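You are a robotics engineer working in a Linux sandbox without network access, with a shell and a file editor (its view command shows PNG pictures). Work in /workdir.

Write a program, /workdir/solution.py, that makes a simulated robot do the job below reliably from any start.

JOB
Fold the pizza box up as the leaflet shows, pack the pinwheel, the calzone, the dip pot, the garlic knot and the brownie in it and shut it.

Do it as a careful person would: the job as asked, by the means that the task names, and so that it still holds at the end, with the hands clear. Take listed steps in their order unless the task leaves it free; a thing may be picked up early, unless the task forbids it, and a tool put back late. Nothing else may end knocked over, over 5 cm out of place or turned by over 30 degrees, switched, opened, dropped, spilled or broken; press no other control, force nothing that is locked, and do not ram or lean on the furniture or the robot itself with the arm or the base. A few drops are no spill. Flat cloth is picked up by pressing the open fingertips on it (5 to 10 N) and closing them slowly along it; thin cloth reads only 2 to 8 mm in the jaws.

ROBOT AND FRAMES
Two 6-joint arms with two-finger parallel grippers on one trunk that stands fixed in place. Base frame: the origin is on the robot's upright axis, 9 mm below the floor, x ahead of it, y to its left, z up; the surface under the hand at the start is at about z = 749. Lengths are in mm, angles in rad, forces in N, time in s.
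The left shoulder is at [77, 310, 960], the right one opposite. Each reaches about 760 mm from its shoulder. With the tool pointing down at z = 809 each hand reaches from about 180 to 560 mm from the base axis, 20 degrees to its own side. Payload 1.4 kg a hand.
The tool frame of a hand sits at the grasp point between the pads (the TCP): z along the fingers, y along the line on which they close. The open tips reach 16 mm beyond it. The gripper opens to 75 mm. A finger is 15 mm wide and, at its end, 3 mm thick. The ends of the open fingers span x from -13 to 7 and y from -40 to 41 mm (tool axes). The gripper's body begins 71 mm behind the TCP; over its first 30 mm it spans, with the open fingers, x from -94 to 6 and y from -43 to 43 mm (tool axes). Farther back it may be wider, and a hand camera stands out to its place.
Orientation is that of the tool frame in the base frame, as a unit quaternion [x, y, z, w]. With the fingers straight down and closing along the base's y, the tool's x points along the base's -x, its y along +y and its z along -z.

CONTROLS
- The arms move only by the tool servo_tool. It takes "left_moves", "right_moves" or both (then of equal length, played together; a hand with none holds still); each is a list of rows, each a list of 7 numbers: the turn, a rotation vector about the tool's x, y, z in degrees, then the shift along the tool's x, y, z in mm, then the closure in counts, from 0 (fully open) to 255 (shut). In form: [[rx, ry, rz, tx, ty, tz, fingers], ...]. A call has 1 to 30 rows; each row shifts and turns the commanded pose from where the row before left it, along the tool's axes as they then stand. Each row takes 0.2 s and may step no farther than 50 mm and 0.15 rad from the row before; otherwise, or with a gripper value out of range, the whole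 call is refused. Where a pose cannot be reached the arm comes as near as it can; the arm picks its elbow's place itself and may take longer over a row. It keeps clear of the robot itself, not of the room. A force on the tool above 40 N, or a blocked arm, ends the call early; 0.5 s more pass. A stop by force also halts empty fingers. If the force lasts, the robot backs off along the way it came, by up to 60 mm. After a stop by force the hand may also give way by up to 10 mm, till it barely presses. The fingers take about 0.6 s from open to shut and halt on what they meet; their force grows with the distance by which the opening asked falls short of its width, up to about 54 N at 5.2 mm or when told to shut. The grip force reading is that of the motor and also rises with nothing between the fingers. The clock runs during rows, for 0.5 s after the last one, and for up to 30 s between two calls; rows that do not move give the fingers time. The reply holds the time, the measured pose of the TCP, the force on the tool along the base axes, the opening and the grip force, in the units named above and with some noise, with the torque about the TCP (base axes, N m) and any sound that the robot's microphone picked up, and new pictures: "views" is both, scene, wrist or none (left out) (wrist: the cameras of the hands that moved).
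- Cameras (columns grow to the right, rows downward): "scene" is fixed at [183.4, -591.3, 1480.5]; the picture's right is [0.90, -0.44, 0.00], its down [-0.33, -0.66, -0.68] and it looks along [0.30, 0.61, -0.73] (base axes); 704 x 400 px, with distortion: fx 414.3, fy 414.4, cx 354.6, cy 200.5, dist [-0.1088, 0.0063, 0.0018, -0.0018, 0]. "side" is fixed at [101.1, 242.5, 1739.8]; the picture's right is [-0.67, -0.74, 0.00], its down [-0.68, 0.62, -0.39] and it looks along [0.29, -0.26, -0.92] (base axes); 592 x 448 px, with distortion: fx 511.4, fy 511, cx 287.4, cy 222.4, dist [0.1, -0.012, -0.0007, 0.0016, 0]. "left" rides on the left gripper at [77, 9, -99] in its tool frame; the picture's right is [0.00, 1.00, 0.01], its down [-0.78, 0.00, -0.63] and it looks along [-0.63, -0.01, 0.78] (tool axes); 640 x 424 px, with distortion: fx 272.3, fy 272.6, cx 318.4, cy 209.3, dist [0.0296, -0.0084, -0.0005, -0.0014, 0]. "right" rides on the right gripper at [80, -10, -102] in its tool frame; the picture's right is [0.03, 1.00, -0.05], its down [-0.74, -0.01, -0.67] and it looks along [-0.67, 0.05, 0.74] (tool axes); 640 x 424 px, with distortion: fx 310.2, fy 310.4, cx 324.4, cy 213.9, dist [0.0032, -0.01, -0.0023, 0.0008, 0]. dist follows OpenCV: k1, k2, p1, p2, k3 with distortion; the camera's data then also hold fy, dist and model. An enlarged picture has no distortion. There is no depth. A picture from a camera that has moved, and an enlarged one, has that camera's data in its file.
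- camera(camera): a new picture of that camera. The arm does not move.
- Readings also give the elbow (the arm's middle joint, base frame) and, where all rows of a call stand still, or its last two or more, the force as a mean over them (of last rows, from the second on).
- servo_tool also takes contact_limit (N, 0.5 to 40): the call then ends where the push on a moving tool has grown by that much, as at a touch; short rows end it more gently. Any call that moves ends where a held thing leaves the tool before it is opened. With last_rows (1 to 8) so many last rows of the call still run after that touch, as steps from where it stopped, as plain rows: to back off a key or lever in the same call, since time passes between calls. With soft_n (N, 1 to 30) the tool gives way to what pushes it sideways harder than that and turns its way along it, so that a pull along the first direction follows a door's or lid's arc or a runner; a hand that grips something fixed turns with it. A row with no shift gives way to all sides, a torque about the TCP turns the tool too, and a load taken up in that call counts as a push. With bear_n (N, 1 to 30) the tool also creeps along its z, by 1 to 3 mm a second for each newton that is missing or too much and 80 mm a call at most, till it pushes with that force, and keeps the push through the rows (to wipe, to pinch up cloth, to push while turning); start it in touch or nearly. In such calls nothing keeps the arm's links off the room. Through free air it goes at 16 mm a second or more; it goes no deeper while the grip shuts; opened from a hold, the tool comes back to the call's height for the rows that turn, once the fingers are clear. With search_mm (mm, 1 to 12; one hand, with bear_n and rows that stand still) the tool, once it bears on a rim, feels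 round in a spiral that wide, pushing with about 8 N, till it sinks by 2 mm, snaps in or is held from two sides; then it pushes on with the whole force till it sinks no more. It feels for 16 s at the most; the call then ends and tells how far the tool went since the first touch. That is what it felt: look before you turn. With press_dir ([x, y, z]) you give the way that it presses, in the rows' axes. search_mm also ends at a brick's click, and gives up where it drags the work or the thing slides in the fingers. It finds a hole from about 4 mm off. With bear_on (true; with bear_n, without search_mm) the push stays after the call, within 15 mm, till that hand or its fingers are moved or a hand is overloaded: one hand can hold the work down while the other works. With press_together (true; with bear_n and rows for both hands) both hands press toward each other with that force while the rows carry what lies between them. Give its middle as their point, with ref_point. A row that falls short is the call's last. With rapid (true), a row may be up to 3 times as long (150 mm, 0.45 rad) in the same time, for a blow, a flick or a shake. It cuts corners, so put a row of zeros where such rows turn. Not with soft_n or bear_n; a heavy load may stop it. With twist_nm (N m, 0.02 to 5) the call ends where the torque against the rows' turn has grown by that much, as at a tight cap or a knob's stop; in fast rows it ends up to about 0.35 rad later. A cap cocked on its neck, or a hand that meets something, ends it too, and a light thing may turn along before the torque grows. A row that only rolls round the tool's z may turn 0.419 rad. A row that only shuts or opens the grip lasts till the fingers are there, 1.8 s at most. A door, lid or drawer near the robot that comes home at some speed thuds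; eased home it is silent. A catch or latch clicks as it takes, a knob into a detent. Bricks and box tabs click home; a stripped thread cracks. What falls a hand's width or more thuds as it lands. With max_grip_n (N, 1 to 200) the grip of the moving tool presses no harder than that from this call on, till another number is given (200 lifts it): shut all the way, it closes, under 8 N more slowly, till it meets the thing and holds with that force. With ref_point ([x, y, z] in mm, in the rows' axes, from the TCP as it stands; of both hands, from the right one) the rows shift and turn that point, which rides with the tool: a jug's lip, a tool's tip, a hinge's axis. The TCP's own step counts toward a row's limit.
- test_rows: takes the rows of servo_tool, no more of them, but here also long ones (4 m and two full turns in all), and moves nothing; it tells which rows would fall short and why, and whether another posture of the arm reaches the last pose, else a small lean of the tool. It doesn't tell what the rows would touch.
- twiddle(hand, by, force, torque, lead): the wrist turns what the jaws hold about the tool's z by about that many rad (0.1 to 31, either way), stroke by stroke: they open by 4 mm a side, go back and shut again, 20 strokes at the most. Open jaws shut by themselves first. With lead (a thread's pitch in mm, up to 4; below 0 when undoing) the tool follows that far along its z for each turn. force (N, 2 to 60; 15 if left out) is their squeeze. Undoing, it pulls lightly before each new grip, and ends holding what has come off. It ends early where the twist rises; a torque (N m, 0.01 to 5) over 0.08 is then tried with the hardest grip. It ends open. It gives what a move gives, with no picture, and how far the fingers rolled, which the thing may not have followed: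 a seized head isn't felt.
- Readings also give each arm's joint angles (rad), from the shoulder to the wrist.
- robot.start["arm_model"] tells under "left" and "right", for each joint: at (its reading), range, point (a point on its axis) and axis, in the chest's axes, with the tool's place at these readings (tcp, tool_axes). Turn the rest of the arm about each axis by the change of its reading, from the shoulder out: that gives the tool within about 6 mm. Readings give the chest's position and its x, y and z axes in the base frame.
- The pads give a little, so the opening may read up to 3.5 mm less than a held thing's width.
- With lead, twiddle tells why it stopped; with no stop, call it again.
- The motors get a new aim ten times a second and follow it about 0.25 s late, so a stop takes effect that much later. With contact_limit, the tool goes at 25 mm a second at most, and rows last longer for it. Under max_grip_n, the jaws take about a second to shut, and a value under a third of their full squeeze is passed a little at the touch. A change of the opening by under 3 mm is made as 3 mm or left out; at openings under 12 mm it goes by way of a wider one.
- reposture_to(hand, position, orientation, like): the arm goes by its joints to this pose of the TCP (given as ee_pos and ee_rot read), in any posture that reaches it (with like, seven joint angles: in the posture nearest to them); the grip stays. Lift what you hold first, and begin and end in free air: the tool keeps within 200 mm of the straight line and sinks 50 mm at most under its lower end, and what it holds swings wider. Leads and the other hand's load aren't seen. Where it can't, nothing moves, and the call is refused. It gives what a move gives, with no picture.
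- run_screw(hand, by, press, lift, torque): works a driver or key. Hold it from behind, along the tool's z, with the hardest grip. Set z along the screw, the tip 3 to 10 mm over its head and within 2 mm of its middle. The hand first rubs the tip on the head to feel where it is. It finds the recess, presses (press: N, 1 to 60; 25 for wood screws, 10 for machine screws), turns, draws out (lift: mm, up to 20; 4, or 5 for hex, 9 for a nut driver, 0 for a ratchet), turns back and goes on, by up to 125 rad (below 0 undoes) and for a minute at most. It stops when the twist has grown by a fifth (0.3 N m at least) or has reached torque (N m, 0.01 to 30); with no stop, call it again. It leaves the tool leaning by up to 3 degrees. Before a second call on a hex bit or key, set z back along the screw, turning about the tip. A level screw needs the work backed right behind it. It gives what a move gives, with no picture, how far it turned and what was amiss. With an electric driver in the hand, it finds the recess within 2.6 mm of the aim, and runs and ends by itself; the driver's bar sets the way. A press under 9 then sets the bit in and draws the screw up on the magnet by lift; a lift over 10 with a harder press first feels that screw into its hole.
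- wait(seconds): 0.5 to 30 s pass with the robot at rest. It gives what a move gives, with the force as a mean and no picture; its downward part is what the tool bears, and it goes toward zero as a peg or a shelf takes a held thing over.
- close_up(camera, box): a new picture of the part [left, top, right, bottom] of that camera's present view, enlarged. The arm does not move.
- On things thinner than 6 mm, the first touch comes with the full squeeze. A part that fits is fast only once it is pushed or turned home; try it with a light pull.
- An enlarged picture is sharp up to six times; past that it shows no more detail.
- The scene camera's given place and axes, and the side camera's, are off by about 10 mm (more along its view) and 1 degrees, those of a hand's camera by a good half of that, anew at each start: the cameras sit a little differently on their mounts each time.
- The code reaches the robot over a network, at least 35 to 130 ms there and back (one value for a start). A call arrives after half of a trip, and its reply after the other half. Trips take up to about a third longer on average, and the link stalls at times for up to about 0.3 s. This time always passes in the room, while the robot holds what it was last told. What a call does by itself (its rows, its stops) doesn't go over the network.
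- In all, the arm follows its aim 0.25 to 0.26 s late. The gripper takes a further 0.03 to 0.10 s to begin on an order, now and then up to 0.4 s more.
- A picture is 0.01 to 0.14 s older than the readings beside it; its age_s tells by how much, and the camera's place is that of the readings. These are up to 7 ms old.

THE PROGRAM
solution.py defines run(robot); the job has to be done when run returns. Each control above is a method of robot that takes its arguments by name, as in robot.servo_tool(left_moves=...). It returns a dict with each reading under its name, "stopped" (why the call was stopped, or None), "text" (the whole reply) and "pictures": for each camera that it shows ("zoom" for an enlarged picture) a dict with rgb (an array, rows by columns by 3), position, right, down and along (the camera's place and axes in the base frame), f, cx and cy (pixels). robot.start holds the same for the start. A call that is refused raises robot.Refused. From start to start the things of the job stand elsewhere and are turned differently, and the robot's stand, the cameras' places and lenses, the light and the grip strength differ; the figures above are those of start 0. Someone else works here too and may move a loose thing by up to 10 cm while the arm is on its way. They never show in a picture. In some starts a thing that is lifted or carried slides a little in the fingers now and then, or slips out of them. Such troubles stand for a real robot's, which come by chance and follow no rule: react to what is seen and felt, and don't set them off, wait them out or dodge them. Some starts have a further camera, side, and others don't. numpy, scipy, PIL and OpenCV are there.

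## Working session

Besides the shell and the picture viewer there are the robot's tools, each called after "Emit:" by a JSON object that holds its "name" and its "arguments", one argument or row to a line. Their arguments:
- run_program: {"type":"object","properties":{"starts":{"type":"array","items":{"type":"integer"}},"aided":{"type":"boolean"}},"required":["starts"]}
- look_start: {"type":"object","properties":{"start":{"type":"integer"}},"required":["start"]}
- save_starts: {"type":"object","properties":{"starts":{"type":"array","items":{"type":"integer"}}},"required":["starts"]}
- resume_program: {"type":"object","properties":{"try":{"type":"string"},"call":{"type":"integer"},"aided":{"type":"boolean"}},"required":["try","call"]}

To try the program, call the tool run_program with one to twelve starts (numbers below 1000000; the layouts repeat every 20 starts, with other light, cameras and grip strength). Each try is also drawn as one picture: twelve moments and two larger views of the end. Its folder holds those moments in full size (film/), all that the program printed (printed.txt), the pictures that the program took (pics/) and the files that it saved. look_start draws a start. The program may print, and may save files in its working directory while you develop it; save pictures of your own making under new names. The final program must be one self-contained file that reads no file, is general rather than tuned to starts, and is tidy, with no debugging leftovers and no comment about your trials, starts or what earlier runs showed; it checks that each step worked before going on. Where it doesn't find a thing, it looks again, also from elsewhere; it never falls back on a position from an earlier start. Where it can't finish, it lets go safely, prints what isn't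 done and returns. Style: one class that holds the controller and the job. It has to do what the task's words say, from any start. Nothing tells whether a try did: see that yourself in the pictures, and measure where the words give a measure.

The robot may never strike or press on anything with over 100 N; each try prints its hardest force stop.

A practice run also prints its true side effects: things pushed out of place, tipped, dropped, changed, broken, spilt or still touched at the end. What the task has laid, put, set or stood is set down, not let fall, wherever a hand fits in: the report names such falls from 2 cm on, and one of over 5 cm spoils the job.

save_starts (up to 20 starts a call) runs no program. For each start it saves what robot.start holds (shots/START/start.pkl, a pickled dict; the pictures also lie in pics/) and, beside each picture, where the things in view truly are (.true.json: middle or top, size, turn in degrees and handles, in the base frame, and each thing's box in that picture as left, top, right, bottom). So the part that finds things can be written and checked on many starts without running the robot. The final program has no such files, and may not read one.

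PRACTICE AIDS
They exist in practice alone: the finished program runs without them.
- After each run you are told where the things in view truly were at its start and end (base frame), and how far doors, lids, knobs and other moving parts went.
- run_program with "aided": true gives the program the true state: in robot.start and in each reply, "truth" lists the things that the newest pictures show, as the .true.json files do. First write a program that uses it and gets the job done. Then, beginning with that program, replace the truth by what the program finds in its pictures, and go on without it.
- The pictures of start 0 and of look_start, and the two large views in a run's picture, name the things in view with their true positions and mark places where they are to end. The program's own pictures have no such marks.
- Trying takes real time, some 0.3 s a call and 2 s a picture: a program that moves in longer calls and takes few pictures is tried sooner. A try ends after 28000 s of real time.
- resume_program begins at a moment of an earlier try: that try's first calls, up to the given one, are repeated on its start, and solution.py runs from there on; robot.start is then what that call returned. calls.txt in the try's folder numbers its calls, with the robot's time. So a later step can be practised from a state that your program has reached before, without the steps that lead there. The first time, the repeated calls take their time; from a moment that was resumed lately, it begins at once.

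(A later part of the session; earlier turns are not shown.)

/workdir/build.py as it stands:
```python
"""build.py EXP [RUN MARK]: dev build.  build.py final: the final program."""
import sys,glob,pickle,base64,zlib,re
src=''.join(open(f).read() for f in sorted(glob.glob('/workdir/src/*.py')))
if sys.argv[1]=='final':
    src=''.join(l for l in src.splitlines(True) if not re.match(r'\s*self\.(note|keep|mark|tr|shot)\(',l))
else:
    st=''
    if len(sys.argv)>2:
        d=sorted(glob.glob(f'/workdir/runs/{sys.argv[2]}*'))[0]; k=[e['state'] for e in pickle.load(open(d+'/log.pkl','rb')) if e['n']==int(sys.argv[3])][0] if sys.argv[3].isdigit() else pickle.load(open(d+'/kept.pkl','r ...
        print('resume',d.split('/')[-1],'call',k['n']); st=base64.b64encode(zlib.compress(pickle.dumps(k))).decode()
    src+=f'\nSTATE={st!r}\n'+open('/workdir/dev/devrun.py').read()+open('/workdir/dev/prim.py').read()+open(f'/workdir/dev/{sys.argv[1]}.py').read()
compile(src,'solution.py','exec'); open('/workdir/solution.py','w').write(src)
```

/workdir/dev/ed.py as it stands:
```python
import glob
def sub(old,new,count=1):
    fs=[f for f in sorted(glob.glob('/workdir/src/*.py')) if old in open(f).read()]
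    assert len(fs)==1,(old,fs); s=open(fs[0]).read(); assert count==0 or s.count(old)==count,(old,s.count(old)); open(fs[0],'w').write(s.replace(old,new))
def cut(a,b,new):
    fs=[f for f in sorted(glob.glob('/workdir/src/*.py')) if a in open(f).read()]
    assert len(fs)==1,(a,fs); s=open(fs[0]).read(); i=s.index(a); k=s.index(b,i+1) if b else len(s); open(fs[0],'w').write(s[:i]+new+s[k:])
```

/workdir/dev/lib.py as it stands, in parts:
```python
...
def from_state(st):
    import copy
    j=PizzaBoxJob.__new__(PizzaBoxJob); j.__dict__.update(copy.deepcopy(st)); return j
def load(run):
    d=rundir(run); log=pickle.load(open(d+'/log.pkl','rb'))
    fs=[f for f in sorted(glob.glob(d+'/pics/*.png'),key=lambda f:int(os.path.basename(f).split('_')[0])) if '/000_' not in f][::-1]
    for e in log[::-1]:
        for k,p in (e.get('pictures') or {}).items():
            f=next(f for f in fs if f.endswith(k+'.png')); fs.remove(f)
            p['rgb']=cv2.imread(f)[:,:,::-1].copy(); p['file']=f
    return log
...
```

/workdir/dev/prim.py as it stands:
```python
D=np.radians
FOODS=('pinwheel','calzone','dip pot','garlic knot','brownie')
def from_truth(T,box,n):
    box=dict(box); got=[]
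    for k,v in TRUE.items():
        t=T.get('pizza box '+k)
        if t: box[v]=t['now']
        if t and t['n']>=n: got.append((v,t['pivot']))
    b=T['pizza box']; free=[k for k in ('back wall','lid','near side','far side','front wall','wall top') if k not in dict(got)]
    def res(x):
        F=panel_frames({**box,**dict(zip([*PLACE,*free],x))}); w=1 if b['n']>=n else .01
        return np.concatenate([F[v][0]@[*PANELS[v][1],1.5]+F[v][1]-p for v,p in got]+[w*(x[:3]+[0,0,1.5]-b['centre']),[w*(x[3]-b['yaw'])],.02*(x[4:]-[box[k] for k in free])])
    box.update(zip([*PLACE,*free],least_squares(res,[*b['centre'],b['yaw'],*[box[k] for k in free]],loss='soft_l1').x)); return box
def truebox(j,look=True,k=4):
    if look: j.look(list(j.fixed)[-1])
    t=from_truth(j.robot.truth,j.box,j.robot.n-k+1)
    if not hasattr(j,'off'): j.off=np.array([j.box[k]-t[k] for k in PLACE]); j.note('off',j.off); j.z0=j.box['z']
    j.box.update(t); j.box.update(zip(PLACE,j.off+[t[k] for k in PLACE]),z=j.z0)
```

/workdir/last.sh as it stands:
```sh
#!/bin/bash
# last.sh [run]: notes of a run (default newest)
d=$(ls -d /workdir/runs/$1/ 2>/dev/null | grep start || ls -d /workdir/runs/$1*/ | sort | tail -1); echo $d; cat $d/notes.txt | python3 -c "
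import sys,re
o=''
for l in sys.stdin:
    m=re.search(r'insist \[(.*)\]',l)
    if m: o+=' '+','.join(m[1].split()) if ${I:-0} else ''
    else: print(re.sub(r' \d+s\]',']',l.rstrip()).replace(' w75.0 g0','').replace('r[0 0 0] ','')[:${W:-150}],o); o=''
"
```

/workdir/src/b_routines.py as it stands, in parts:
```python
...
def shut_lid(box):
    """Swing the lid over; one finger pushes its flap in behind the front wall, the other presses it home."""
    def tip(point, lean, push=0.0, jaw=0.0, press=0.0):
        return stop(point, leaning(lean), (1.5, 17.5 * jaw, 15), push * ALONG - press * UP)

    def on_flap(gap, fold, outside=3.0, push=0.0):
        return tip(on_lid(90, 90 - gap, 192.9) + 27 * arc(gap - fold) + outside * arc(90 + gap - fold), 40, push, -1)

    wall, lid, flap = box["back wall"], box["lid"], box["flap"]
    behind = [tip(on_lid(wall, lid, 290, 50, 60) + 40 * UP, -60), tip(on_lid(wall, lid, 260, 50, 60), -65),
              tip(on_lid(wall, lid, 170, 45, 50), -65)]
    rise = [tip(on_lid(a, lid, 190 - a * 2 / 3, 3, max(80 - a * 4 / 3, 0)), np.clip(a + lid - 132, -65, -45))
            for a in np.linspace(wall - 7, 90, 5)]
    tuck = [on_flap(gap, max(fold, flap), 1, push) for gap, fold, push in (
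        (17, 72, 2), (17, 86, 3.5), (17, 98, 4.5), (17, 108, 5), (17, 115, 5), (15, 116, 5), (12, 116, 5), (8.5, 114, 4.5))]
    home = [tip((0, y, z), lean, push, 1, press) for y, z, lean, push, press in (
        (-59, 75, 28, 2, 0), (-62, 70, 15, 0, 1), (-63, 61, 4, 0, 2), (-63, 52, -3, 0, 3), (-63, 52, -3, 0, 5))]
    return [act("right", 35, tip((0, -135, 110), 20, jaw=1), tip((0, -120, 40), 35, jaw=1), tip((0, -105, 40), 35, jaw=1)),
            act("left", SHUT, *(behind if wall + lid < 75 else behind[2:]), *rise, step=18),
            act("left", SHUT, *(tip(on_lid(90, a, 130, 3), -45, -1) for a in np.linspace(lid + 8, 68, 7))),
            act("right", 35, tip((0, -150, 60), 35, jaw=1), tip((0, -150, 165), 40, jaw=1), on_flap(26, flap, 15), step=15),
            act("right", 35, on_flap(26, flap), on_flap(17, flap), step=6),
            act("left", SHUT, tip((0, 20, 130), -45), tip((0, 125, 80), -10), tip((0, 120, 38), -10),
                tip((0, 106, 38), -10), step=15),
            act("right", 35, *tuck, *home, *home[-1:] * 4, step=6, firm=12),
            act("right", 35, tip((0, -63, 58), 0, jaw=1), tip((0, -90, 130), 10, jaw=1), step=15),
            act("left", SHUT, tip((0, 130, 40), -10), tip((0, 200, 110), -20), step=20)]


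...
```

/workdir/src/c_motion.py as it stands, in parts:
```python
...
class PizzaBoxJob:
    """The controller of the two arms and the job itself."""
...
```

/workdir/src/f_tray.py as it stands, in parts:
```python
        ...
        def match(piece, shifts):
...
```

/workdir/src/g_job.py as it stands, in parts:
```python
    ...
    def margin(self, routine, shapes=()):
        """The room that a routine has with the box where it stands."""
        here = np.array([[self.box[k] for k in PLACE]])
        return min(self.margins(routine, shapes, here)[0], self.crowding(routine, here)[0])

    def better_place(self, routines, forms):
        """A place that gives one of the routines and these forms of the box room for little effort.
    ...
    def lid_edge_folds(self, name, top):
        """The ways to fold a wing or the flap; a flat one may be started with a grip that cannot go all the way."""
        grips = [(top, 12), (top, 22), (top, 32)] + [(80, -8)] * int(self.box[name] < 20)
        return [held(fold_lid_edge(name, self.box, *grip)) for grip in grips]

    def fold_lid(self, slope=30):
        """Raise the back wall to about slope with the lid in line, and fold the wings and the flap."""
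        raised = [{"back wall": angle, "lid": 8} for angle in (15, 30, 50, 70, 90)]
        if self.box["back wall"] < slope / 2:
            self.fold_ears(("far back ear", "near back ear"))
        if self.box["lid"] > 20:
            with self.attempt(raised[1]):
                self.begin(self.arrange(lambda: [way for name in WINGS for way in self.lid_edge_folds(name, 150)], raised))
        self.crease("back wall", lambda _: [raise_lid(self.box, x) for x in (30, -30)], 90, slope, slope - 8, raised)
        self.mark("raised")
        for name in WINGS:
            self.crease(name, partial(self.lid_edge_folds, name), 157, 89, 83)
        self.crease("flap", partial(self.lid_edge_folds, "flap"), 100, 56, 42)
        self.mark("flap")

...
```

```bash
cd /workdir && python3 - <<'E'
exec(open('/workdir/dev/ed.py').read())
sub('''        (17, 72, 2), (17, 86, 3.5), (17, 98, 4.5), (17, 108, 5), (17, 115, 5), (15, 116, 5), (12, 116, 5), (8.5, 114, 4.5))]
''','''        (16.5, 70, 2), (15.5, 78, 3.5), (14.5, 88, 4.5), (15.5, 99, 5), (16.5, 108, 5), (17.5, 114, 5), (17.5, 116, 5),
        (15, 116, 5), (12, 116, 5), (8.5, 114, 4.5))]
''')
E
python3 build.py x10 068_start11 1338
```

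```text
resume 068_start11 call 1338
```

Emit:
{"name": "resume_program", "arguments": {
  "try": "068_start11",
  "call": 1338,
  "aided": true
}}

```text
start 11: the program ran to its end; ended at 1748 s after 207 calls; force stops 0; side effects: none; picture: runs/072_start11/film.png
truly, at the start (base frame, mm): pizza box middle [371.0, -123.0, 739.0], turned -12.0 degrees; pinwheel middle [600.0, -138.0, 752.0], turned -144.0 degrees; pizza box inside top [371.0, -122.0, 741.0], turned -12.0 degrees; calzone middle [628.0, -80.0, 752.0], turned -29.0 degrees; dip pot middle [645.0, -12.0, 753.0], turned -134.0 degrees; garlic knot middle [596.0, -296.0, 754.0], turned -2.0 degrees; brownie middle [611.0, -204.0, 752.0], turned 30.0 degrees; pizza box front wall middle [344.0, -248.0, 739.0], turned to -0.0 degrees (shut 90.0, open 0.0); pizza box wall top middle [338.0, -276.0, 739.0], turned to -0.0 degrees (shut 90.0, open 0.0); pizza box inner wall middle [332.0, -304.0, 739.0], turned to 0.0 degrees (shut 90.0, open 0.0); pizza box left front ear middle [224.0, -222.0, 739.0], turned to -0.0 degrees (shut 90.0, open 0.0); pizza box right front ear middle [463.0, -274.0, 739.0], turned to -0.0 degrees (shut 90.0, open 0.0); pizza box left side middle [251.0, -98.0, 739.0], turned to 0.0 degrees (shut 90.0, open 0.0); pizza box lid flap middle [448.0, 235.0, 739.0], turned to 0.0 degrees (shut 90.0, open 0.0); pizza box right side middle [490.0, -149.0, 739.0], turned to 0.0 degrees (shut 90.0, open 0.0); pizza box back wall middle [398.0, 1.0, 739.0], turned to -0.0 degrees (shut 90.0, open 0.0)
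truly, at the end (base frame, mm): pizza box middle [360.0, -203.0, 739.0], turned -5.0 degrees; pinwheel middle [396.0, -198.0, 751.0], turned -163.0 degrees; pizza box inside top [360.0, -201.0, 741.0], turned -5.0 degrees; calzone middle [326.0, -149.0, 751.0], turned -7.0 degrees; dip pot middle [400.0, -268.0, 752.0], turned 92.0 degrees; garlic knot middle [308.0, -258.0, 753.0], turned 116.0 degrees; brownie middle [328.0, -216.0, 751.0], turned 71.0 degrees; pizza box wall top middle [352.0, -301.0, 791.0], turned to 82.3 degrees (shut 90.0, open 0.0); pizza box inner wall middle [352.0, -297.0, 766.0], turned to 96.8 degrees (shut 90.0, open 0.0); pizza box front wall middle [352.0, -305.0, 765.0], turned to 89.5 degrees (shut 90.0, open 0.0); pizza box lid flap middle [353.0, -293.0, 764.0], turned to 86.0 degrees (shut 90.0, open 0.0); pizza box lid middle [360.0, -196.0, 788.0], turned to 93.8 degrees (shut 90.0, open 0.0); pizza box left lid wing middle [268.0, -192.0, 767.0], turned to 89.7 degrees (shut 90.0, open 0.0); pizza box left side middle [264.0, -195.0, 765.0], turned to 89.9 degrees (shut 90.0, open 0.0); pizza box left back ear middle [300.0, -100.0, 765.0], turned to 89.5 degrees (shut 90.0, open 0.0); pizza box right lid wing middle [452.0, -206.0, 767.0], turned to 90.5 degrees (shut 90.0, open 0.0)
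truly, parts that move: pizza box front wall turns from 90 (shut) to 0 (open) degrees: -0 at the start, -0 to 90.1 on the way, 89.5 at the end; pizza box wall top turns from 90 (shut) to 0 (open) degrees: -0 at the start, -0 to 82.8 on the way, 82.3 at the end; pizza box inner wall turns from 90 (shut) to 0 (open) degrees: 0 at the start, 0 to 98.2 on the way, 96.8 at the end; pizza box left front ear turns from 90 (shut) to 0 (open) degrees: -0 at the start, -0 to 89.6 on the way, 89.6 at the end; pizza box right front ear turns from 90 (shut) to 0 (open) degrees: -0 at the start, -0 to -0 on the way, -0 at the end; pizza box left side turns from 90 (shut) to 0 (open) degrees: 0 at the start, 0 to 90 on the way, 89.9 at the end; pizza box lid flap turns from 90 (shut) to 0 (open) degrees: 0 at the start, -18.3 to 118.9 on the way, 86 at the end; pizza box right side turns from 90 (shut) to 0 (open) degrees: 0 at the start, 0 to 90 on the way, 89.9 at the end
```

```bash
cd /workdir; W=135 I=1 ./last.sh 072 2>/dev/null| grep -v fits | tail -6; python3 dev/tuck.py 072 15
```

```text
[1531] R [-1 -78 52] e[-1 2 -1] r[-1 0 -1] w34.6 g1 | bw=88 lid=93 flap=86 Y=-203  0,-3,-4,2 0,-1,-1,2 1,1,-1,1 4,3,0,2 2,1,2,5 1,0,1,6 1,0,1,6 2,-2,-3,6 1,-2,-2,5 1,-2,0,6 1,-1,2,4 -3,1,4,3 -4,3,4,3 -2,3,0,3 -2,2,0,3 -3,2,1,3 -2,2,1,3 -2,2,1,3 1,1,1,3
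[1533] R [2 -108 125] e[2 -1 -2] r[-1 -1 0] w34.6 g0 | 
[1535] L [1 199 107] e[1 -1 -3] r[1 0 1] w0.0 g37 | 
[1545] seen [-1.5  0.5 -0.2] | 
[1545] END 87.8 93.8 
[1545] real 442.4 cpu 42.9 
/workdir/runs/072_start11
1489 R  -2  -90  147 L  -18 box  -0  -1   0 t0 bw  22 lid  66 flap  56 fw  90 wt  82 crease  158 213 edge  124 238
1491 R  -0  -90  108 L  -18 box  -0  -1   0 t0 bw  22 lid  71 flap  60 fw  90 wt  82 crease  138 213 edge  100 232
1493 R  -0  -91  107 L  109 box  -0  -1   0 t0 bw  90 lid  71 flap  60 fw  90 wt  82 crease  -82 113 edge -114  84
1495 R  -0  -85  101 L  107 box  -0  -1   0 t0 bw  87 lid  76 flap  70 fw  90 wt  82 crease  -80 110 edge -106  77
1497 R  -0  -84   93 L  107 box  -0  -1   0 t0 bw  87 lid  77 flap  73 fw  90 wt  82 crease  -82 104 edge -105  68
1499 R   1  -83   88 L  107 box  -1   1  -1 t0 bw  87 lid  78 flap  79 fw  90 wt  82 crease  -83 100 edge -101  62
1501 R  -2  -78   89 L  108 box  -2   3  -1 t0 bw  88 lid  80 flap  84 fw  90 wt  82 crease  -84  96 edge  -98  56
1503 R  -2  -72   90 L  108 box  -2   5   0 t0 bw  87 lid  79 flap 100 fw  90 wt  82 crease  -83  99 edge  -86  56
1505 R  -2  -66   94 L  109 box  -1   5   0 t0 bw  87 lid  78 flap 112 fw  90 wt  82 crease  -82 103 edge  -77  61
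1507 R  -2  -65   94 L  109 box  -1   5   0 t0 bw  87 lid  78 flap 115 fw  90 wt  82 crease  -82 103 edge  -75  61
1509 R  -3  -65   90 L  109 box  -1   5   0 t0 bw  87 lid  79 flap 116 fw  90 wt  82 crease  -83  99 edge  -74  58
1511 R  -2  -66   80 L  108 box  -1   5   0 t0 bw  87 lid  82 flap 119 fw  90 wt  82 crease  -85  89 edge  -72  48
1513 R  -2  -68   66 L  109 box  -1   5   0 t0 bw  87 lid  87 flap 116 fw  90 wt  82 crease  -88  74 edge  -74  34
1515 R  -1  -74   65 L  107 box  -1   5   0 t0 bw  88 lid  86 flap  93 fw  90 wt  82 crease  -88  73 edge  -90  31
1517 R   3  -82   61 L  107 box  -1   5   0 t0 bw  88 lid  88 flap  90 fw  90 wt  82 crease  -89  64 edge  -92  22
```

```bash
cd /workdir && cat > dev/flapm.py <<'E'
exec(open('/workdir/dev/lib.py').read())
PizzaBoxJob.note=lambda s,*a:None
for d in sorted(glob.glob('/workdir/runs/070*')):
    n=[int(re.match(r'\[(\d+)',l)[1]) for l in open(d+'/notes.txt') if 'first flap' in l][0]
    L=pickle.load(open(d+'/log.pkl','rb')); j=from_state([e['state'] for e in L if e['state'] and e['n']<=n][-1])
    raised=[{**j.box,"back wall": a, "lid": 8} for a in (15,30,50,70,90)]
    o=[]
    for top in (100,118):
        R=j.lid_edge_folds('flap',top)[:3]
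        m=max(j.margin(r,raised) for r in R); b=j.better_place(R,raised)
        o+=[round(m),round(b[0]),round(b[1],1),'|']
    print(d[-7:],*o)
E
time python3 dev/flapm.py
```

```text
start21 -89 21 3.8 | -125 21 6.1 |
start25 -21 21 1.9 | -118 21 4.3 |
start27 -34 20 3.0 | -123 22 3.8 |
start28 -73 20 2.1 | -111 22 4.5 |
start29 -23 21 2.5 | -114 22 3.4 |
start31 -73 21 2.3 | -111 21 3.3 |
start34 -77 21 3.0 | -114 20 5.1 |
start35 -82 21 4.4 | -119 20 6.5 |
start36 18 20 0.1 | -39 20 1.7 |
start37 -95 23 4.3 | -130 25 6.0 |
start38 2 20 0.8 | -68 22 2.3 |
start39 11 21 0.4 | -7 21 1.2 |
real	3m36.170s
user	3m31.779s
sys	0m4.250s
```

```bash
cd /workdir && python3 - <<'E'
exec(open('/workdir/dev/ed.py').read())
sub('''"flap"), 100, 56, 42)''','''"flap"), 118, 67, 45)''')
E
python3 build.py x7
```

```text
(no output)
```

Emit:
{"name": "run_program", "arguments": {
  "starts": [40,41,42,43,44,46,50,52,53,57,59,51],
  "aided": true
}}

```text
start 40: the program ran to its end; ended at 3213 s after 2742 calls; force stops 0; side effects: pz calzone was dropped, not set down; calzone was let fall 10 cm into its place; picture: runs/073_start40/film.png
truly, at the start (base frame, mm): pizza box middle [368.0, -115.0, 750.0], turned 14.0 degrees; pinwheel middle [584.0, 22.0, 762.0], turned -78.0 degrees; pizza box inside top [367.0, -113.0, 752.0], turned 14.0 degrees; calzone middle [562.0, 102.0, 765.0], turned -93.0 degrees; dip pot middle [540.0, 186.0, 763.0], turned 161.0 degrees; garlic knot middle [577.0, -154.0, 764.0], turned -28.0 degrees; brownie middle [578.0, -53.0, 764.0], turned 168.0 degrees; pizza box left side middle [249.0, -145.0, 750.0], turned to 0.0 degrees (shut 90.0, open 0.0); pizza box back wall middle [336.0, 9.0, 750.0], turned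 to -0.0 degrees (shut 90.0, open 0.0); pizza box left back ear middle [218.0, -22.0, 750.0], turned to 0.0 degrees (shut 90.0, open 0.0); pizza box front wall middle [400.0, -238.0, 750.0], turned to -0.0 degrees (shut 90.0, open 0.0); pizza box left front ear middle [281.0, -269.0, 750.0], turned to -0.0 degrees (shut 90.0, open 0.0); pizza box left lid wing middle [196.0, 102.0, 750.0], turned to 0.0 degrees (shut 90.0, open 0.0); pizza box lid middle [305.0, 127.0, 750.0], turned to 0.0 degrees (shut 90.0, open 0.0); pizza box wall top middle [407.0, -266.0, 750.0], turned to -0.0 degrees (shut 90.0, open 0.0); pizza box right side middle [486.0, -84.0, 750.0], turned to 0.0 degrees (shut 90.0, open 0.0)
truly, at the end (base frame, mm): pizza box middle [392.0, -131.0, 750.0], turned 2.0 degrees; pinwheel middle [444.0, -81.0, 761.0], turned -107.0 degrees; pizza box inside top [392.0, -130.0, 752.0], turned 2.0 degrees; calzone middle [361.0, -87.0, 764.0], turned 20.0 degrees; dip pot middle [339.0, -175.0, 762.0], turned -111.0 degrees; garlic knot middle [449.0, -172.0, 763.0], turned 11.0 degrees; brownie middle [392.0, -137.0, 763.0], turned 154.0 degrees; pizza box left front ear middle [328.0, -232.0, 776.0], turned to 89.6 degrees (shut 90.0, open 0.0); pizza box wall top middle [396.0, -230.0, 802.0], turned to 83.0 degrees (shut 90.0, open 0.0); pizza box front wall middle [396.0, -233.0, 776.0], turned to 89.5 degrees (shut 90.0, open 0.0); pizza box lid flap middle [395.0, -222.0, 784.0], turned to 88.1 degrees (shut 90.0, open 0.0); pizza box inner wall middle [395.0, -226.0, 777.0], turned to 96.1 degrees (shut 90.0, open 0.0); pizza box right front ear middle [463.0, -228.0, 776.0], turned to 89.6 degrees (shut 90.0, open 0.0)
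truly, parts that move: pizza box left side turns from 90 (shut) to 0 (open) degrees: 0 at the start, 0 to 147.8 on the way, 90.1 at the end; pizza box back wall turns from 90 (shut) to 0 (open) degrees: -0 at the start, -2.6 to 90.5 on the way, 87.4 at the end; pizza box left back ear turns from 90 (shut) to 0 (open) degrees: 0 at the start, -31.9 to 157 on the way, 89.5 at the end; pizza box front wall turns from 90 (shut) to 0 (open) degrees: -0 at the start, -0.1 to 90.6 on the way, 89.5 at the end; pizza box left front ear turns from 90 (shut) to 0 (open) degrees: -0 at the start, -32 to 155.2 on the way, 89.6 at the end; pizza box left lid wing turns from 90 (shut) to 0 (open) degrees: 0 at the start, 0 to 153.5 on the way, 89.3 at the end; pizza box lid turns from 90 (shut) to 0 (open) degrees: 0 at the start, -2.2 to 92.3 on the way, 91.3 at the end; pizza box wall top turns from 90 (shut) to 0 (open) degrees: -0 at the start, -0 to 98.4 on the way, 83 at the end
The box is folded, packed and shut.

start 41: the program ran to its end; ended at 1660 s after 1566 calls; force stops 0; side effects: none; picture: runs/073_start41/film.png
truly, at the start (base frame, mm): pizza box middle [339.0, -169.0, 741.0], turned 5.0 degrees; pinwheel middle [559.0, -52.0, 753.0], turned 37.0 degrees; pizza box inside top [338.0, -168.0, 742.0], turned 5.0 degrees; calzone middle [573.0, 32.0, 755.0], turned -120.0 degrees; dip pot middle [563.0, 113.0, 754.0], turned 114.0 degrees; garlic knot middle [559.0, -190.0, 754.0], turned 51.0 degrees; brownie middle [584.0, -114.0, 753.0], turned -158.0 degrees; pizza box left side middle [217.0, -179.0, 741.0], turned to 0.0 degrees (shut 90.0, open 0.0); pizza box left front ear middle [227.0, -306.0, 741.0], turned to -0.0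 degrees (shut 90.0, open 0.0); pizza box front wall middle [349.0, -296.0, 741.0], turned to -0.0 degrees (shut 90.0, open 0.0); pizza box lid flap middle [308.0, 196.0, 741.0], turned to 0.0 degrees (shut 90.0, open 0.0); pizza box left back ear middle [207.0, -53.0, 741.0], turned to 0.0 degrees (shut 90.0, open 0.0); pizza box back wall middle [328.0, -42.0, 741.0], turned to -0.0 degrees (shut 90.0, open 0.0); pizza box wall top middle [351.0, -325.0, 741.0], turned to -0.0 degrees (shut 90.0, open 0.0); pizza box inner wall middle [354.0, -353.0, 741.0], turned to 0.0 degrees (shut 90.0, open 0.0); pizza box right side middle [460.0, -159.0, 741.0], turned to 0.0 degrees (shut 90.0, open 0.0)
truly, at the end (base frame, mm): pizza box middle [332.0, -161.0, 741.0], turned -3.0 degrees; pinwheel middle [390.0, -112.0, 752.0], turned -13.0 degrees; pizza box inside top [332.0, -159.0, 742.0], turned -3.0 degrees; calzone middle [385.0, -201.0, 755.0], turned -108.0 degrees; dip pot middle [281.0, -111.0, 753.0], turned 156.0 degrees; garlic knot middle [272.0, -210.0, 753.0], turned -172.0 degrees; brownie middle [341.0, -153.0, 753.0], turned 176.0 degrees; pizza box left front ear middle [259.0, -255.0, 766.0], turned to 89.6 degrees (shut 90.0, open 0.0); pizza box wall top middle [326.0, -259.0, 792.0], turned to 81.7 degrees (shut 90.0, open 0.0); pizza box front wall middle [326.0, -263.0, 766.0], turned to 89.5 degrees (shut 90.0, open 0.0); pizza box inner wall middle [326.0, -255.0, 767.0], turned to 97.4 degrees (shut 90.0, open 0.0); pizza box lid flap middle [327.0, -251.0, 766.0], turned to 86.0 degrees (shut 90.0, open 0.0)
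truly, parts that move: pizza box left side turns from 90 (shut) to 0 (open) degrees: 0 at the start, 0 to 146.3 on the way, 90.1 at the end; pizza box left front ear turns from 90 (shut) to 0 (open) degrees: -0 at the start, -27.9 to 161.5 on the way, 89.6 at the end; pizza box front wall turns from 90 (shut) to 0 (open) degrees: -0 at the start, -0 to 90.6 on the way, 89.5 at the end; pizza box lid flap turns from 90 (shut) to 0 (open) degrees: 0 at the start, -18.2 to 121.2 on the way, 86 at the end; pizza box left back ear turns from 90 (shut) to 0 (open) degrees: 0 at the start, -27.9 to 153.6 on the way, 89.5 at the end; pizza box back wall turns from 90 (shut) to 0 (open) degrees: -0 at the start, -1.6 to 90.3 on the way, 87.6 at the end; pizza box wall top turns from 90 (shut) to 0 (open) degrees: -0 at the start, -0 to 98.4 on the way, 81.7 at the end; pizza box inner wall turns from 90 (shut) to 0 (open) degrees: 0 at the start, 0 to 109.4 on the way, 97.4 at the end
The box is folded, packed and shut.

start 42: the program ran to its end; ended at 1705 s after 1521 calls; force stops 0; side effects: none; picture: runs/073_start42/film.png
truly, at the start (base frame, mm): pizza box middle [340.0, 48.0, 750.0], turned 16.0 degrees; pinwheel middle [560.0, 58.0, 761.0], turned -17.0 degrees; pizza box inside top [340.0, 49.0, 751.0], turned 16.0 degrees; calzone middle [542.0, 135.0, 764.0], turned -107.0 degrees; dip pot middle [534.0, 264.0, 763.0], turned 129.0 degrees; garlic knot middle [565.0, -23.0, 765.0], turned 177.0 degrees; brownie middle [568.0, -94.0, 763.0], turned 126.0 degrees; pizza box front wall middle [374.0, -75.0, 750.0], turned to -0.0 degrees (shut 90.0, open 0.0); pizza box left front ear middle [257.0, -108.0, 750.0], turned to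 -0.0 degrees (shut 90.0, open 0.0); pizza box wall top middle [382.0, -103.0, 750.0], turned to -0.0 degrees (shut 90.0, open 0.0); pizza box inner wall middle [390.0, -130.0, 750.0], turned to 0.0 degrees (shut 90.0, open 0.0); pizza box left side middle [223.0, 15.0, 750.0], turned to 0.0 degrees (shut 90.0, open 0.0); pizza box back wall middle [306.0, 170.0, 750.0], turned to -0.0 degrees (shut 90.0, open 0.0); pizza box right front ear middle [492.0, -42.0, 750.0], turned to -0.0 degrees (shut 90.0, open 0.0); pizza box left back ear middle [189.0, 137.0, 750.0], turned to 0.0 degrees (shut 90.0, open 0.0); pizza box right back ear middle [424.0, 203.0, 750.0], turned to 0.0 degrees (shut 90.0, open 0.0)
truly, at the end (base frame, mm): pizza box middle [399.0, -127.0, 750.0], turned 5.0 degrees; pinwheel middle [346.0, -75.0, 760.0], turned 4.0 degrees; pizza box inside top [399.0, -126.0, 751.0], turned 5.0 degrees; calzone middle [428.0, -66.0, 763.0], turned 22.0 degrees; dip pot middle [349.0, -175.0, 762.0], turned -148.0 degrees; garlic knot middle [467.0, -169.0, 764.0], turned 127.0 degrees; brownie middle [408.0, -153.0, 762.0], turned 80.0 degrees
truly, parts that move: pizza box front wall turns from 90 (shut) to 0 (open) degrees: -0 at the start, -0.3 to 90.6 on the way, 89.5 at the end; pizza box left front ear turns from 90 (shut) to 0 (open) degrees: -0 at the start, -21.3 to 150.6 on the way, 89.6 at the end; pizza box wall top turns from 90 (shut) to 0 (open) degrees: -0 at the start, -0 to 98.2 on the way, 80.2 at the end; pizza box inner wall turns from 90 (shut) to 0 (open) degrees: 0 at the start, 0 to 111.7 on the way, 98.9 at the end; pizza box left side turns from 90 (shut) to 0 (open) degrees: 0 at the start, 0 to 143.8 on the way, 90.6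 at the end; pizza box back wall turns from 90 (shut) to 0 (open) degrees: -0 at the start, -0.4 to 90.5 on the way, 87.6 at the end; pizza box right front ear turns from 90 (shut) to 0 (open) degrees: -0 at the start, -22.5 to 160.7 on the way, 89.6 at the end; pizza box left back ear turns from 90 (shut) to 0 (open) degrees: 0 at the start, -21.2 to 150 on the way, 89.5 at the end
The box is folded, packed and shut.

start 43: the program ran to its end; ended at 2166 s after 1819 calls; force stops 0; side effects: none; picture: runs/073_start43/film.png
truly, at the start (base frame, mm): pizza box middle [312.0, -59.0, 732.0], turned 7.0 degrees; pinwheel middle [555.0, -39.0, 744.0], turned 19.0 degrees; pizza box inside top [312.0, -58.0, 734.0], turned 7.0 degrees; calzone middle [555.0, 29.0, 746.0], turned 27.0 degrees; dip pot middle [585.0, 98.0, 745.0], turned -81.0 degrees; garlic knot middle [532.0, -184.0, 747.0], turned 153.0 degrees; brownie middle [556.0, -121.0, 745.0], turned 123.0 degrees; pizza box lid flap middle [265.0, 304.0, 732.0], turned to 0.0 degrees (shut 90.0, open 0.0); pizza box inner wall middle [336.0, -242.0, 732.0], turned to 0.0 degrees (shut 90.0, open 0.0); pizza box lid middle [280.0, 188.0, 732.0], turned to 0.0 degrees (shut 90.0, open 0.0); pizza box left front ear middle [208.0, -202.0, 732.0], turned to -0.0 degrees (shut 90.0, open 0.0); pizza box wall top middle [333.0, -214.0, 732.0], turned to -0.0 degrees (shut 90.0, open 0.0); pizza box right lid wing middle [391.0, 206.0, 732.0], turned to 0.0 degrees (shut 90.0, open 0.0); pizza box left lid wing middle [168.0, 177.0, 732.0], turned to 0.0 degrees (shut 90.0, open 0.0); pizza box front wall middle [329.0, -186.0, 732.0], turned to -0.0 degrees (shut 90.0, open 0.0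); pizza box right front ear middle [450.0, -170.0, 732.0], turned to -0.0 degrees (shut 90.0, open 0.0)
truly, at the end (base frame, mm): pizza box middle [341.0, -165.0, 732.0], turned 1.0 degrees; pinwheel middle [393.0, -109.0, 743.0], turned 5.0 degrees; pizza box inside top [341.0, -163.0, 734.0], turned 1.0 degrees; calzone middle [290.0, -202.0, 745.0], turned 104.0 degrees; dip pot middle [292.0, -114.0, 744.0], turned -162.0 degrees; garlic knot middle [396.0, -217.0, 746.0], turned 6.0 degrees; brownie middle [355.0, -156.0, 744.0], turned 134.0 degrees; pizza box wall top middle [342.0, -263.0, 784.0], turned to 82.4 degrees (shut 90.0, open 0.0); pizza box left front ear middle [275.0, -264.0, 758.0], turned to 89.6 degrees (shut 90.0, open 0.0); pizza box front wall middle [342.0, -267.0, 758.0], turned to 89.5 degrees (shut 90.0, open 0.0); pizza box inner wall middle [342.0, -260.0, 759.0], turned to 96.7 degrees (shut 90.0, open 0.0); pizza box lid flap middle [342.0, -255.0, 757.0], turned to 85.9 degrees (shut 90.0, open 0.0); pizza box right front ear middle [409.0, -263.0, 758.0], turned to 89.6 degrees (shut 90.0, open 0.0); pizza box left side middle [245.0, -166.0, 758.0], turned to 89.5 degrees (shut 90.0, open 0.0); pizza box left lid wing middle [249.0, -162.0, 760.0], turned to 88.1 degrees (shut 90.0, open 0.0); pizza box lid middle [341.0, -158.0, 781.0], turned to 93.9 degrees (shut 90.0, open 0.0)
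truly, parts that move: pizza box lid flap turns from 90 (shut) to 0 (open) degrees: 0 at the start, -17.1 to 120.3 on the way, 85.9 at the end; pizza box inner wall turns from 90 (shut) to 0 (open) degrees: 0 at the start, 0 to 104.6 on the way, 96.7 at the end; pizza box lid turns from 90 (shut) to 0 (open) degrees: 0 at the start, -15 to 93.9 on the way, 93.9 at the end; pizza box left front ear turns from 90 (shut) to 0 (open) degrees: -0 at the start, -69.1 to 168.3 on the way, 89.6 at the end; pizza box wall top turns from 90 (shut) to 0 (open) degrees: -0 at the start, -0.1 to 98.3 on the way, 82.4 at the end; pizza box right lid wing turns from 90 (shut) to 0 (open) degrees: 0 at the start, -1.5 to 153.6 on the way, 89.3 at the end; pizza box left lid wing turns from 90 (shut) to 0 (open) degrees: 0 at the start, 0 to 151.3 on the way, 88.1 at the end; pizza box front wall turns from 90 (shut) to 0 (open) degrees: -0 at the start, -0.1 to 90.5 on the way, 89.5 at the end
The box is folded, packed and shut.

start 44: the program ran to its end; ended at 1748 s after 1579 calls; force stops 0; side effects: none; picture: runs/073_start44/film.png
truly, at the start (base frame, mm): pizza box middle [344.0, -75.0, 744.0], turned 3.0 degrees; pinwheel middle [575.0, 39.0, 755.0], turned 5.0 degrees; pizza box inside top [344.0, -73.0, 745.0], turned 3.0 degrees; calzone middle [559.0, -47.0, 757.0], turned -98.0 degrees; dip pot middle [587.0, -143.0, 757.0], turned -87.0 degrees; garlic knot middle [561.0, -227.0, 758.0], turned -171.0 degrees; brownie middle [565.0, -312.0, 758.0], turned -118.0 degrees; pizza box wall top middle [352.0, -231.0, 744.0], turned to -0.0 degrees (shut 90.0, open 0.0); pizza box inner wall middle [354.0, -259.0, 744.0], turned to 0.0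 degrees (shut 90.0, open 0.0); pizza box front wall middle [351.0, -202.0, 744.0], turned to -0.0 degrees (shut 90.0, open 0.0); pizza box left back ear middle [216.0, 46.0, 744.0], turned to 0.0 degrees (shut 90.0, open 0.0); pizza box back wall middle [338.0, 53.0, 744.0], turned to -0.0 degrees (shut 90.0, open 0.0); pizza box left front ear middle [229.0, -208.0, 744.0], turned to -0.0 degrees (shut 90.0, open 0.0); pizza box left side middle [222.0, -81.0, 744.0], turned to 0.0 degrees (shut 90.0, open 0.0); pizza box left lid wing middle [219.0, 172.0, 744.0], turned to 0.0 degrees (shut 90.0, open 0.0); pizza box lid middle [331.0, 174.0, 744.0], turned to -0.0 degrees (shut 90.0, open 0.0)
truly, at the end (base frame, mm): pizza box middle [343.0, -215.0, 744.0], turned -9.0 degrees; pinwheel middle [302.0, -168.0, 755.0], turned -48.0 degrees; pizza box inside top [343.0, -213.0, 745.0], turned -9.0 degrees; calzone middle [289.0, -254.0, 756.0], turned 142.0 degrees; dip pot middle [388.0, -263.0, 756.0], turned -95.0 degrees; garlic knot middle [400.0, -161.0, 757.0], turned -171.0 degrees; brownie middle [353.0, -211.0, 757.0], turned 21.0 degrees; pizza box wall top middle [327.0, -312.0, 795.0], turned to 82.5 degrees (shut 90.0, open 0.0); pizza box left front ear middle [261.0, -302.0, 770.0], turned to 89.6 degrees (shut 90.0, open 0.0); pizza box front wall middle [327.0, -316.0, 770.0], turned to 89.5 degrees (shut 90.0, open 0.0); pizza box inner wall middle [328.0, -309.0, 771.0], turned to 96.6 degrees (shut 90.0, open 0.0); pizza box lid flap middle [329.0, -304.0, 769.0], turned to 86.0 degrees (shut 90.0, open 0.0); pizza box right front ear middle [394.0, -323.0, 770.0], turned to 89.6 degrees (shut 90.0, open 0.0); pizza box lid middle [344.0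, -208.0, 792.0], turned to 93.8 degrees (shut 90.0, open 0.0); pizza box left side middle [247.0, -200.0, 770.0], turned to 89.5 degrees (shut 90.0, open 0.0); pizza box left lid wing middle [252.0, -197.0, 772.0], turned to 89.7 degrees (shut 90.0, open 0.0)
truly, parts that move: pizza box wall top turns from 90 (shut) to 0 (open) degrees: -0 at the start, -0.1 to 98.3 on the way, 82.5 at the end; pizza box inner wall turns from 90 (shut) to 0 (open) degrees: 0 at the start, 0 to 104.6 on the way, 96.6 at the end; pizza box front wall turns from 90 (shut) to 0 (open) degrees: -0 at the start, -0.2 to 90.5 on the way, 89.5 at the end; pizza box left back ear turns from 90 (shut) to 0 (open) degrees: 0 at the start, -68.6 to 156.2 on the way, 89.4 at the end; pizza box back wall turns from 90 (shut) to 0 (open) degrees: -0 at the start, -1.7 to 90.4 on the way, 87.6 at the end; pizza box left front ear turns from 90 (shut) to 0 (open) degrees: -0 at the start, -68.7 to 161.1 on the way, 89.6 at the end; pizza box left side turns from 90 (shut) to 0 (open) degrees: 0 at the start, 0 to 157.7 on the way, 89.5 at the end; pizza box left lid wing turns from 90 (shut) to 0 (open) degrees: 0 at the start, -1 to 154.7 on the way, 89.7 at the end
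The box is folded, packed and shut.

start 46: the program ran to its end; ended at 1722 s after 1537 calls; force stops 0; side effects: none; picture: runs/073_start46/film.png
truly, at the start (base frame, mm): pizza box middle [322.0, -16.0, 748.0], turned 9.0 degrees; pinwheel middle [603.0, -59.0, 760.0], turned -176.0 degrees; pizza box inside top [322.0, -14.0, 749.0], turned 9.0 degrees; calzone middle [522.0, 191.0, 762.0], turned 177.0 degrees; dip pot middle [556.0, 117.0, 761.0], turned -125.0 degrees; garlic knot middle [558.0, 48.0, 762.0], turned -120.0 degrees; brownie middle [524.0, 278.0, 761.0], turned -74.0 degrees; pizza box left side middle [201.0, -36.0, 748.0], turned to 0.0 degrees (shut 90.0, open 0.0); pizza box front wall middle [343.0, -141.0, 748.0], turned to -0.0 degrees (shut 90.0, open 0.0); pizza box left front ear middle [222.0, -162.0, 748.0], turned to -0.0 degrees (shut 90.0, open 0.0); pizza box wall top middle [348.0, -170.0, 748.0], turned to -0.0 degrees (shut 90.0, open 0.0); pizza box inner wall middle [352.0, -198.0, 748.0], turned to 0.0 degrees (shut 90.0, open 0.0); pizza box lid middle [281.0, 230.0, 748.0], turned to 0.0 degrees (shut 90.0, open 0.0); pizza box back wall middle [301.0, 110.0, 748.0], turned to -0.0 degrees (shut 90.0, open 0.0); pizza box left back ear middle [181.0, 89.0, 748.0], turned to 0.0 degrees (shut 90.0, open 0.0); pizza box right side middle [442.0, 4.0, 748.0], turned to 0.0 degrees (shut 90.0, open 0.0)
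truly, at the end (base frame, mm): pizza box middle [347.0, -146.0, 748.0], turned 2.0 degrees; pinwheel middle [399.0, -87.0, 759.0], turned -138.0 degrees; pizza box inside top [347.0, -144.0, 749.0], turned 2.0 degrees; calzone middle [304.0, -93.0, 761.0], turned -174.0 degrees; dip pot middle [293.0, -187.0, 760.0], turned -81.0 degrees; garlic knot middle [406.0, -198.0, 761.0], turned 133.0 degrees; brownie middle [348.0, -137.0, 760.0], turned -43.0 degrees; pizza box left front ear middle [282.0, -246.0, 774.0], turned to 89.6 degrees (shut 90.0, open 0.0); pizza box wall top middle [349.0, -245.0, 800.0], turned to 81.6 degrees (shut 90.0, open 0.0); pizza box front wall middle [349.0, -248.0, 774.0], turned to 89.5 degrees (shut 90.0, open 0.0); pizza box inner wall middle [349.0, -241.0, 775.0], turned to 97.5 degrees (shut 90.0, open 0.0); pizza box lid flap middle [349.0, -236.0, 771.0], turned to 85.5 degrees (shut 90.0, open 0.0); pizza box right front ear middle [417.0, -243.0, 774.0], turned to 89.6 degrees (shut 90.0, open 0.0); pizza box left side middle [250.0, -149.0, 774.0], turned to 89.7 degrees (shut 90.0, open 0.0); pizza box left lid wing middle [254.0, -144.0, 775.0], turned to 89.4 degrees (shut 90.0, open 0.0); pizza box lid middle [347.0, -139.0, 796.0], turned to 94.3 degrees (shut 90.0, open 0.0)
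truly, parts that move: pizza box left side turns from 90 (shut) to 0 (open) degrees: 0 at the start, 0 to 157.7 on the way, 89.7 at the end; pizza box front wall turns from 90 (shut) to 0 (open) degrees: -0 at the start, -0 to 90.5 on the way, 89.5 at the end; pizza box left front ear turns from 90 (shut) to 0 (open) degrees: -0 at the start, -68.9 to 152.3 on the way, 89.6 at the end; pizza box wall top turns from 90 (shut) to 0 (open) degrees: -0 at the start, -0 to 98.1 on the way, 81.6 at the end; pizza box inner wall turns from 90 (shut) to 0 (open) degrees: 0 at the start, 0 to 105.4 on the way, 97.5 at the end; pizza box lid turns from 90 (shut) to 0 (open) degrees: 0 at the start, -2.2 to 94.3 on the way, 94.3 at the end; pizza box back wall turns from 90 (shut) to 0 (open) degrees: -0 at the start, -1.4 to 90.4 on the way, 87.6 at the end; pizza box left back ear turns from 90 (shut) to 0 (open) degrees: 0 at the start, -68.8 to 157.3 on the way, 89.5 at the end
The box is folded, packed and shut.

start 50: the program ran to its end; ended at 1953 s after 1716 calls; force stops 0; side effects: none; picture: runs/073_start50/film.png
truly, at the start (base frame, mm): pizza box middle [437.0, -101.0, 738.0], turned 6.0 degrees; pinwheel middle [641.0, 40.0, 749.0], turned 118.0 degrees; pizza box inside top [437.0, -99.0, 739.0], turned 6.0 degrees; calzone middle [637.0, 119.0, 751.0], turned -124.0 degrees; dip pot middle [636.0, -41.0, 751.0], turned 35.0 degrees; garlic knot middle [662.0, -129.0, 751.0], turned 130.0 degrees; brownie middle [594.0, 212.0, 750.0], turned -63.0 degrees; pizza box left front ear middle [330.0, -241.0, 738.0], turned to -0.0 degrees (shut 90.0, open 0.0); pizza box left side middle [315.0, -115.0, 738.0], turned to 0.0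 degrees (shut 90.0, open 0.0); pizza box front wall middle [451.0, -228.0, 738.0], turned to -0.0 degrees (shut 90.0, open 0.0); pizza box wall top middle [454.0, -256.0, 738.0], turned to -0.0 degrees (shut 90.0, open 0.0); pizza box inner wall middle [457.0, -285.0, 738.0], turned to 0.0 degrees (shut 90.0, open 0.0); pizza box left back ear middle [302.0, 11.0, 738.0], turned to 0.0 degrees (shut 90.0, open 0.0); pizza box right front ear middle [572.0, -214.0, 738.0], turned to -0.0 degrees (shut 90.0, open 0.0); pizza box back wall middle [423.0, 25.0, 738.0], turned to -0.0 degrees (shut 90.0, open 0.0); pizza box right side middle [558.0, -88.0, 738.0], turned to 0.0 degrees (shut 90.0, open 0.0)
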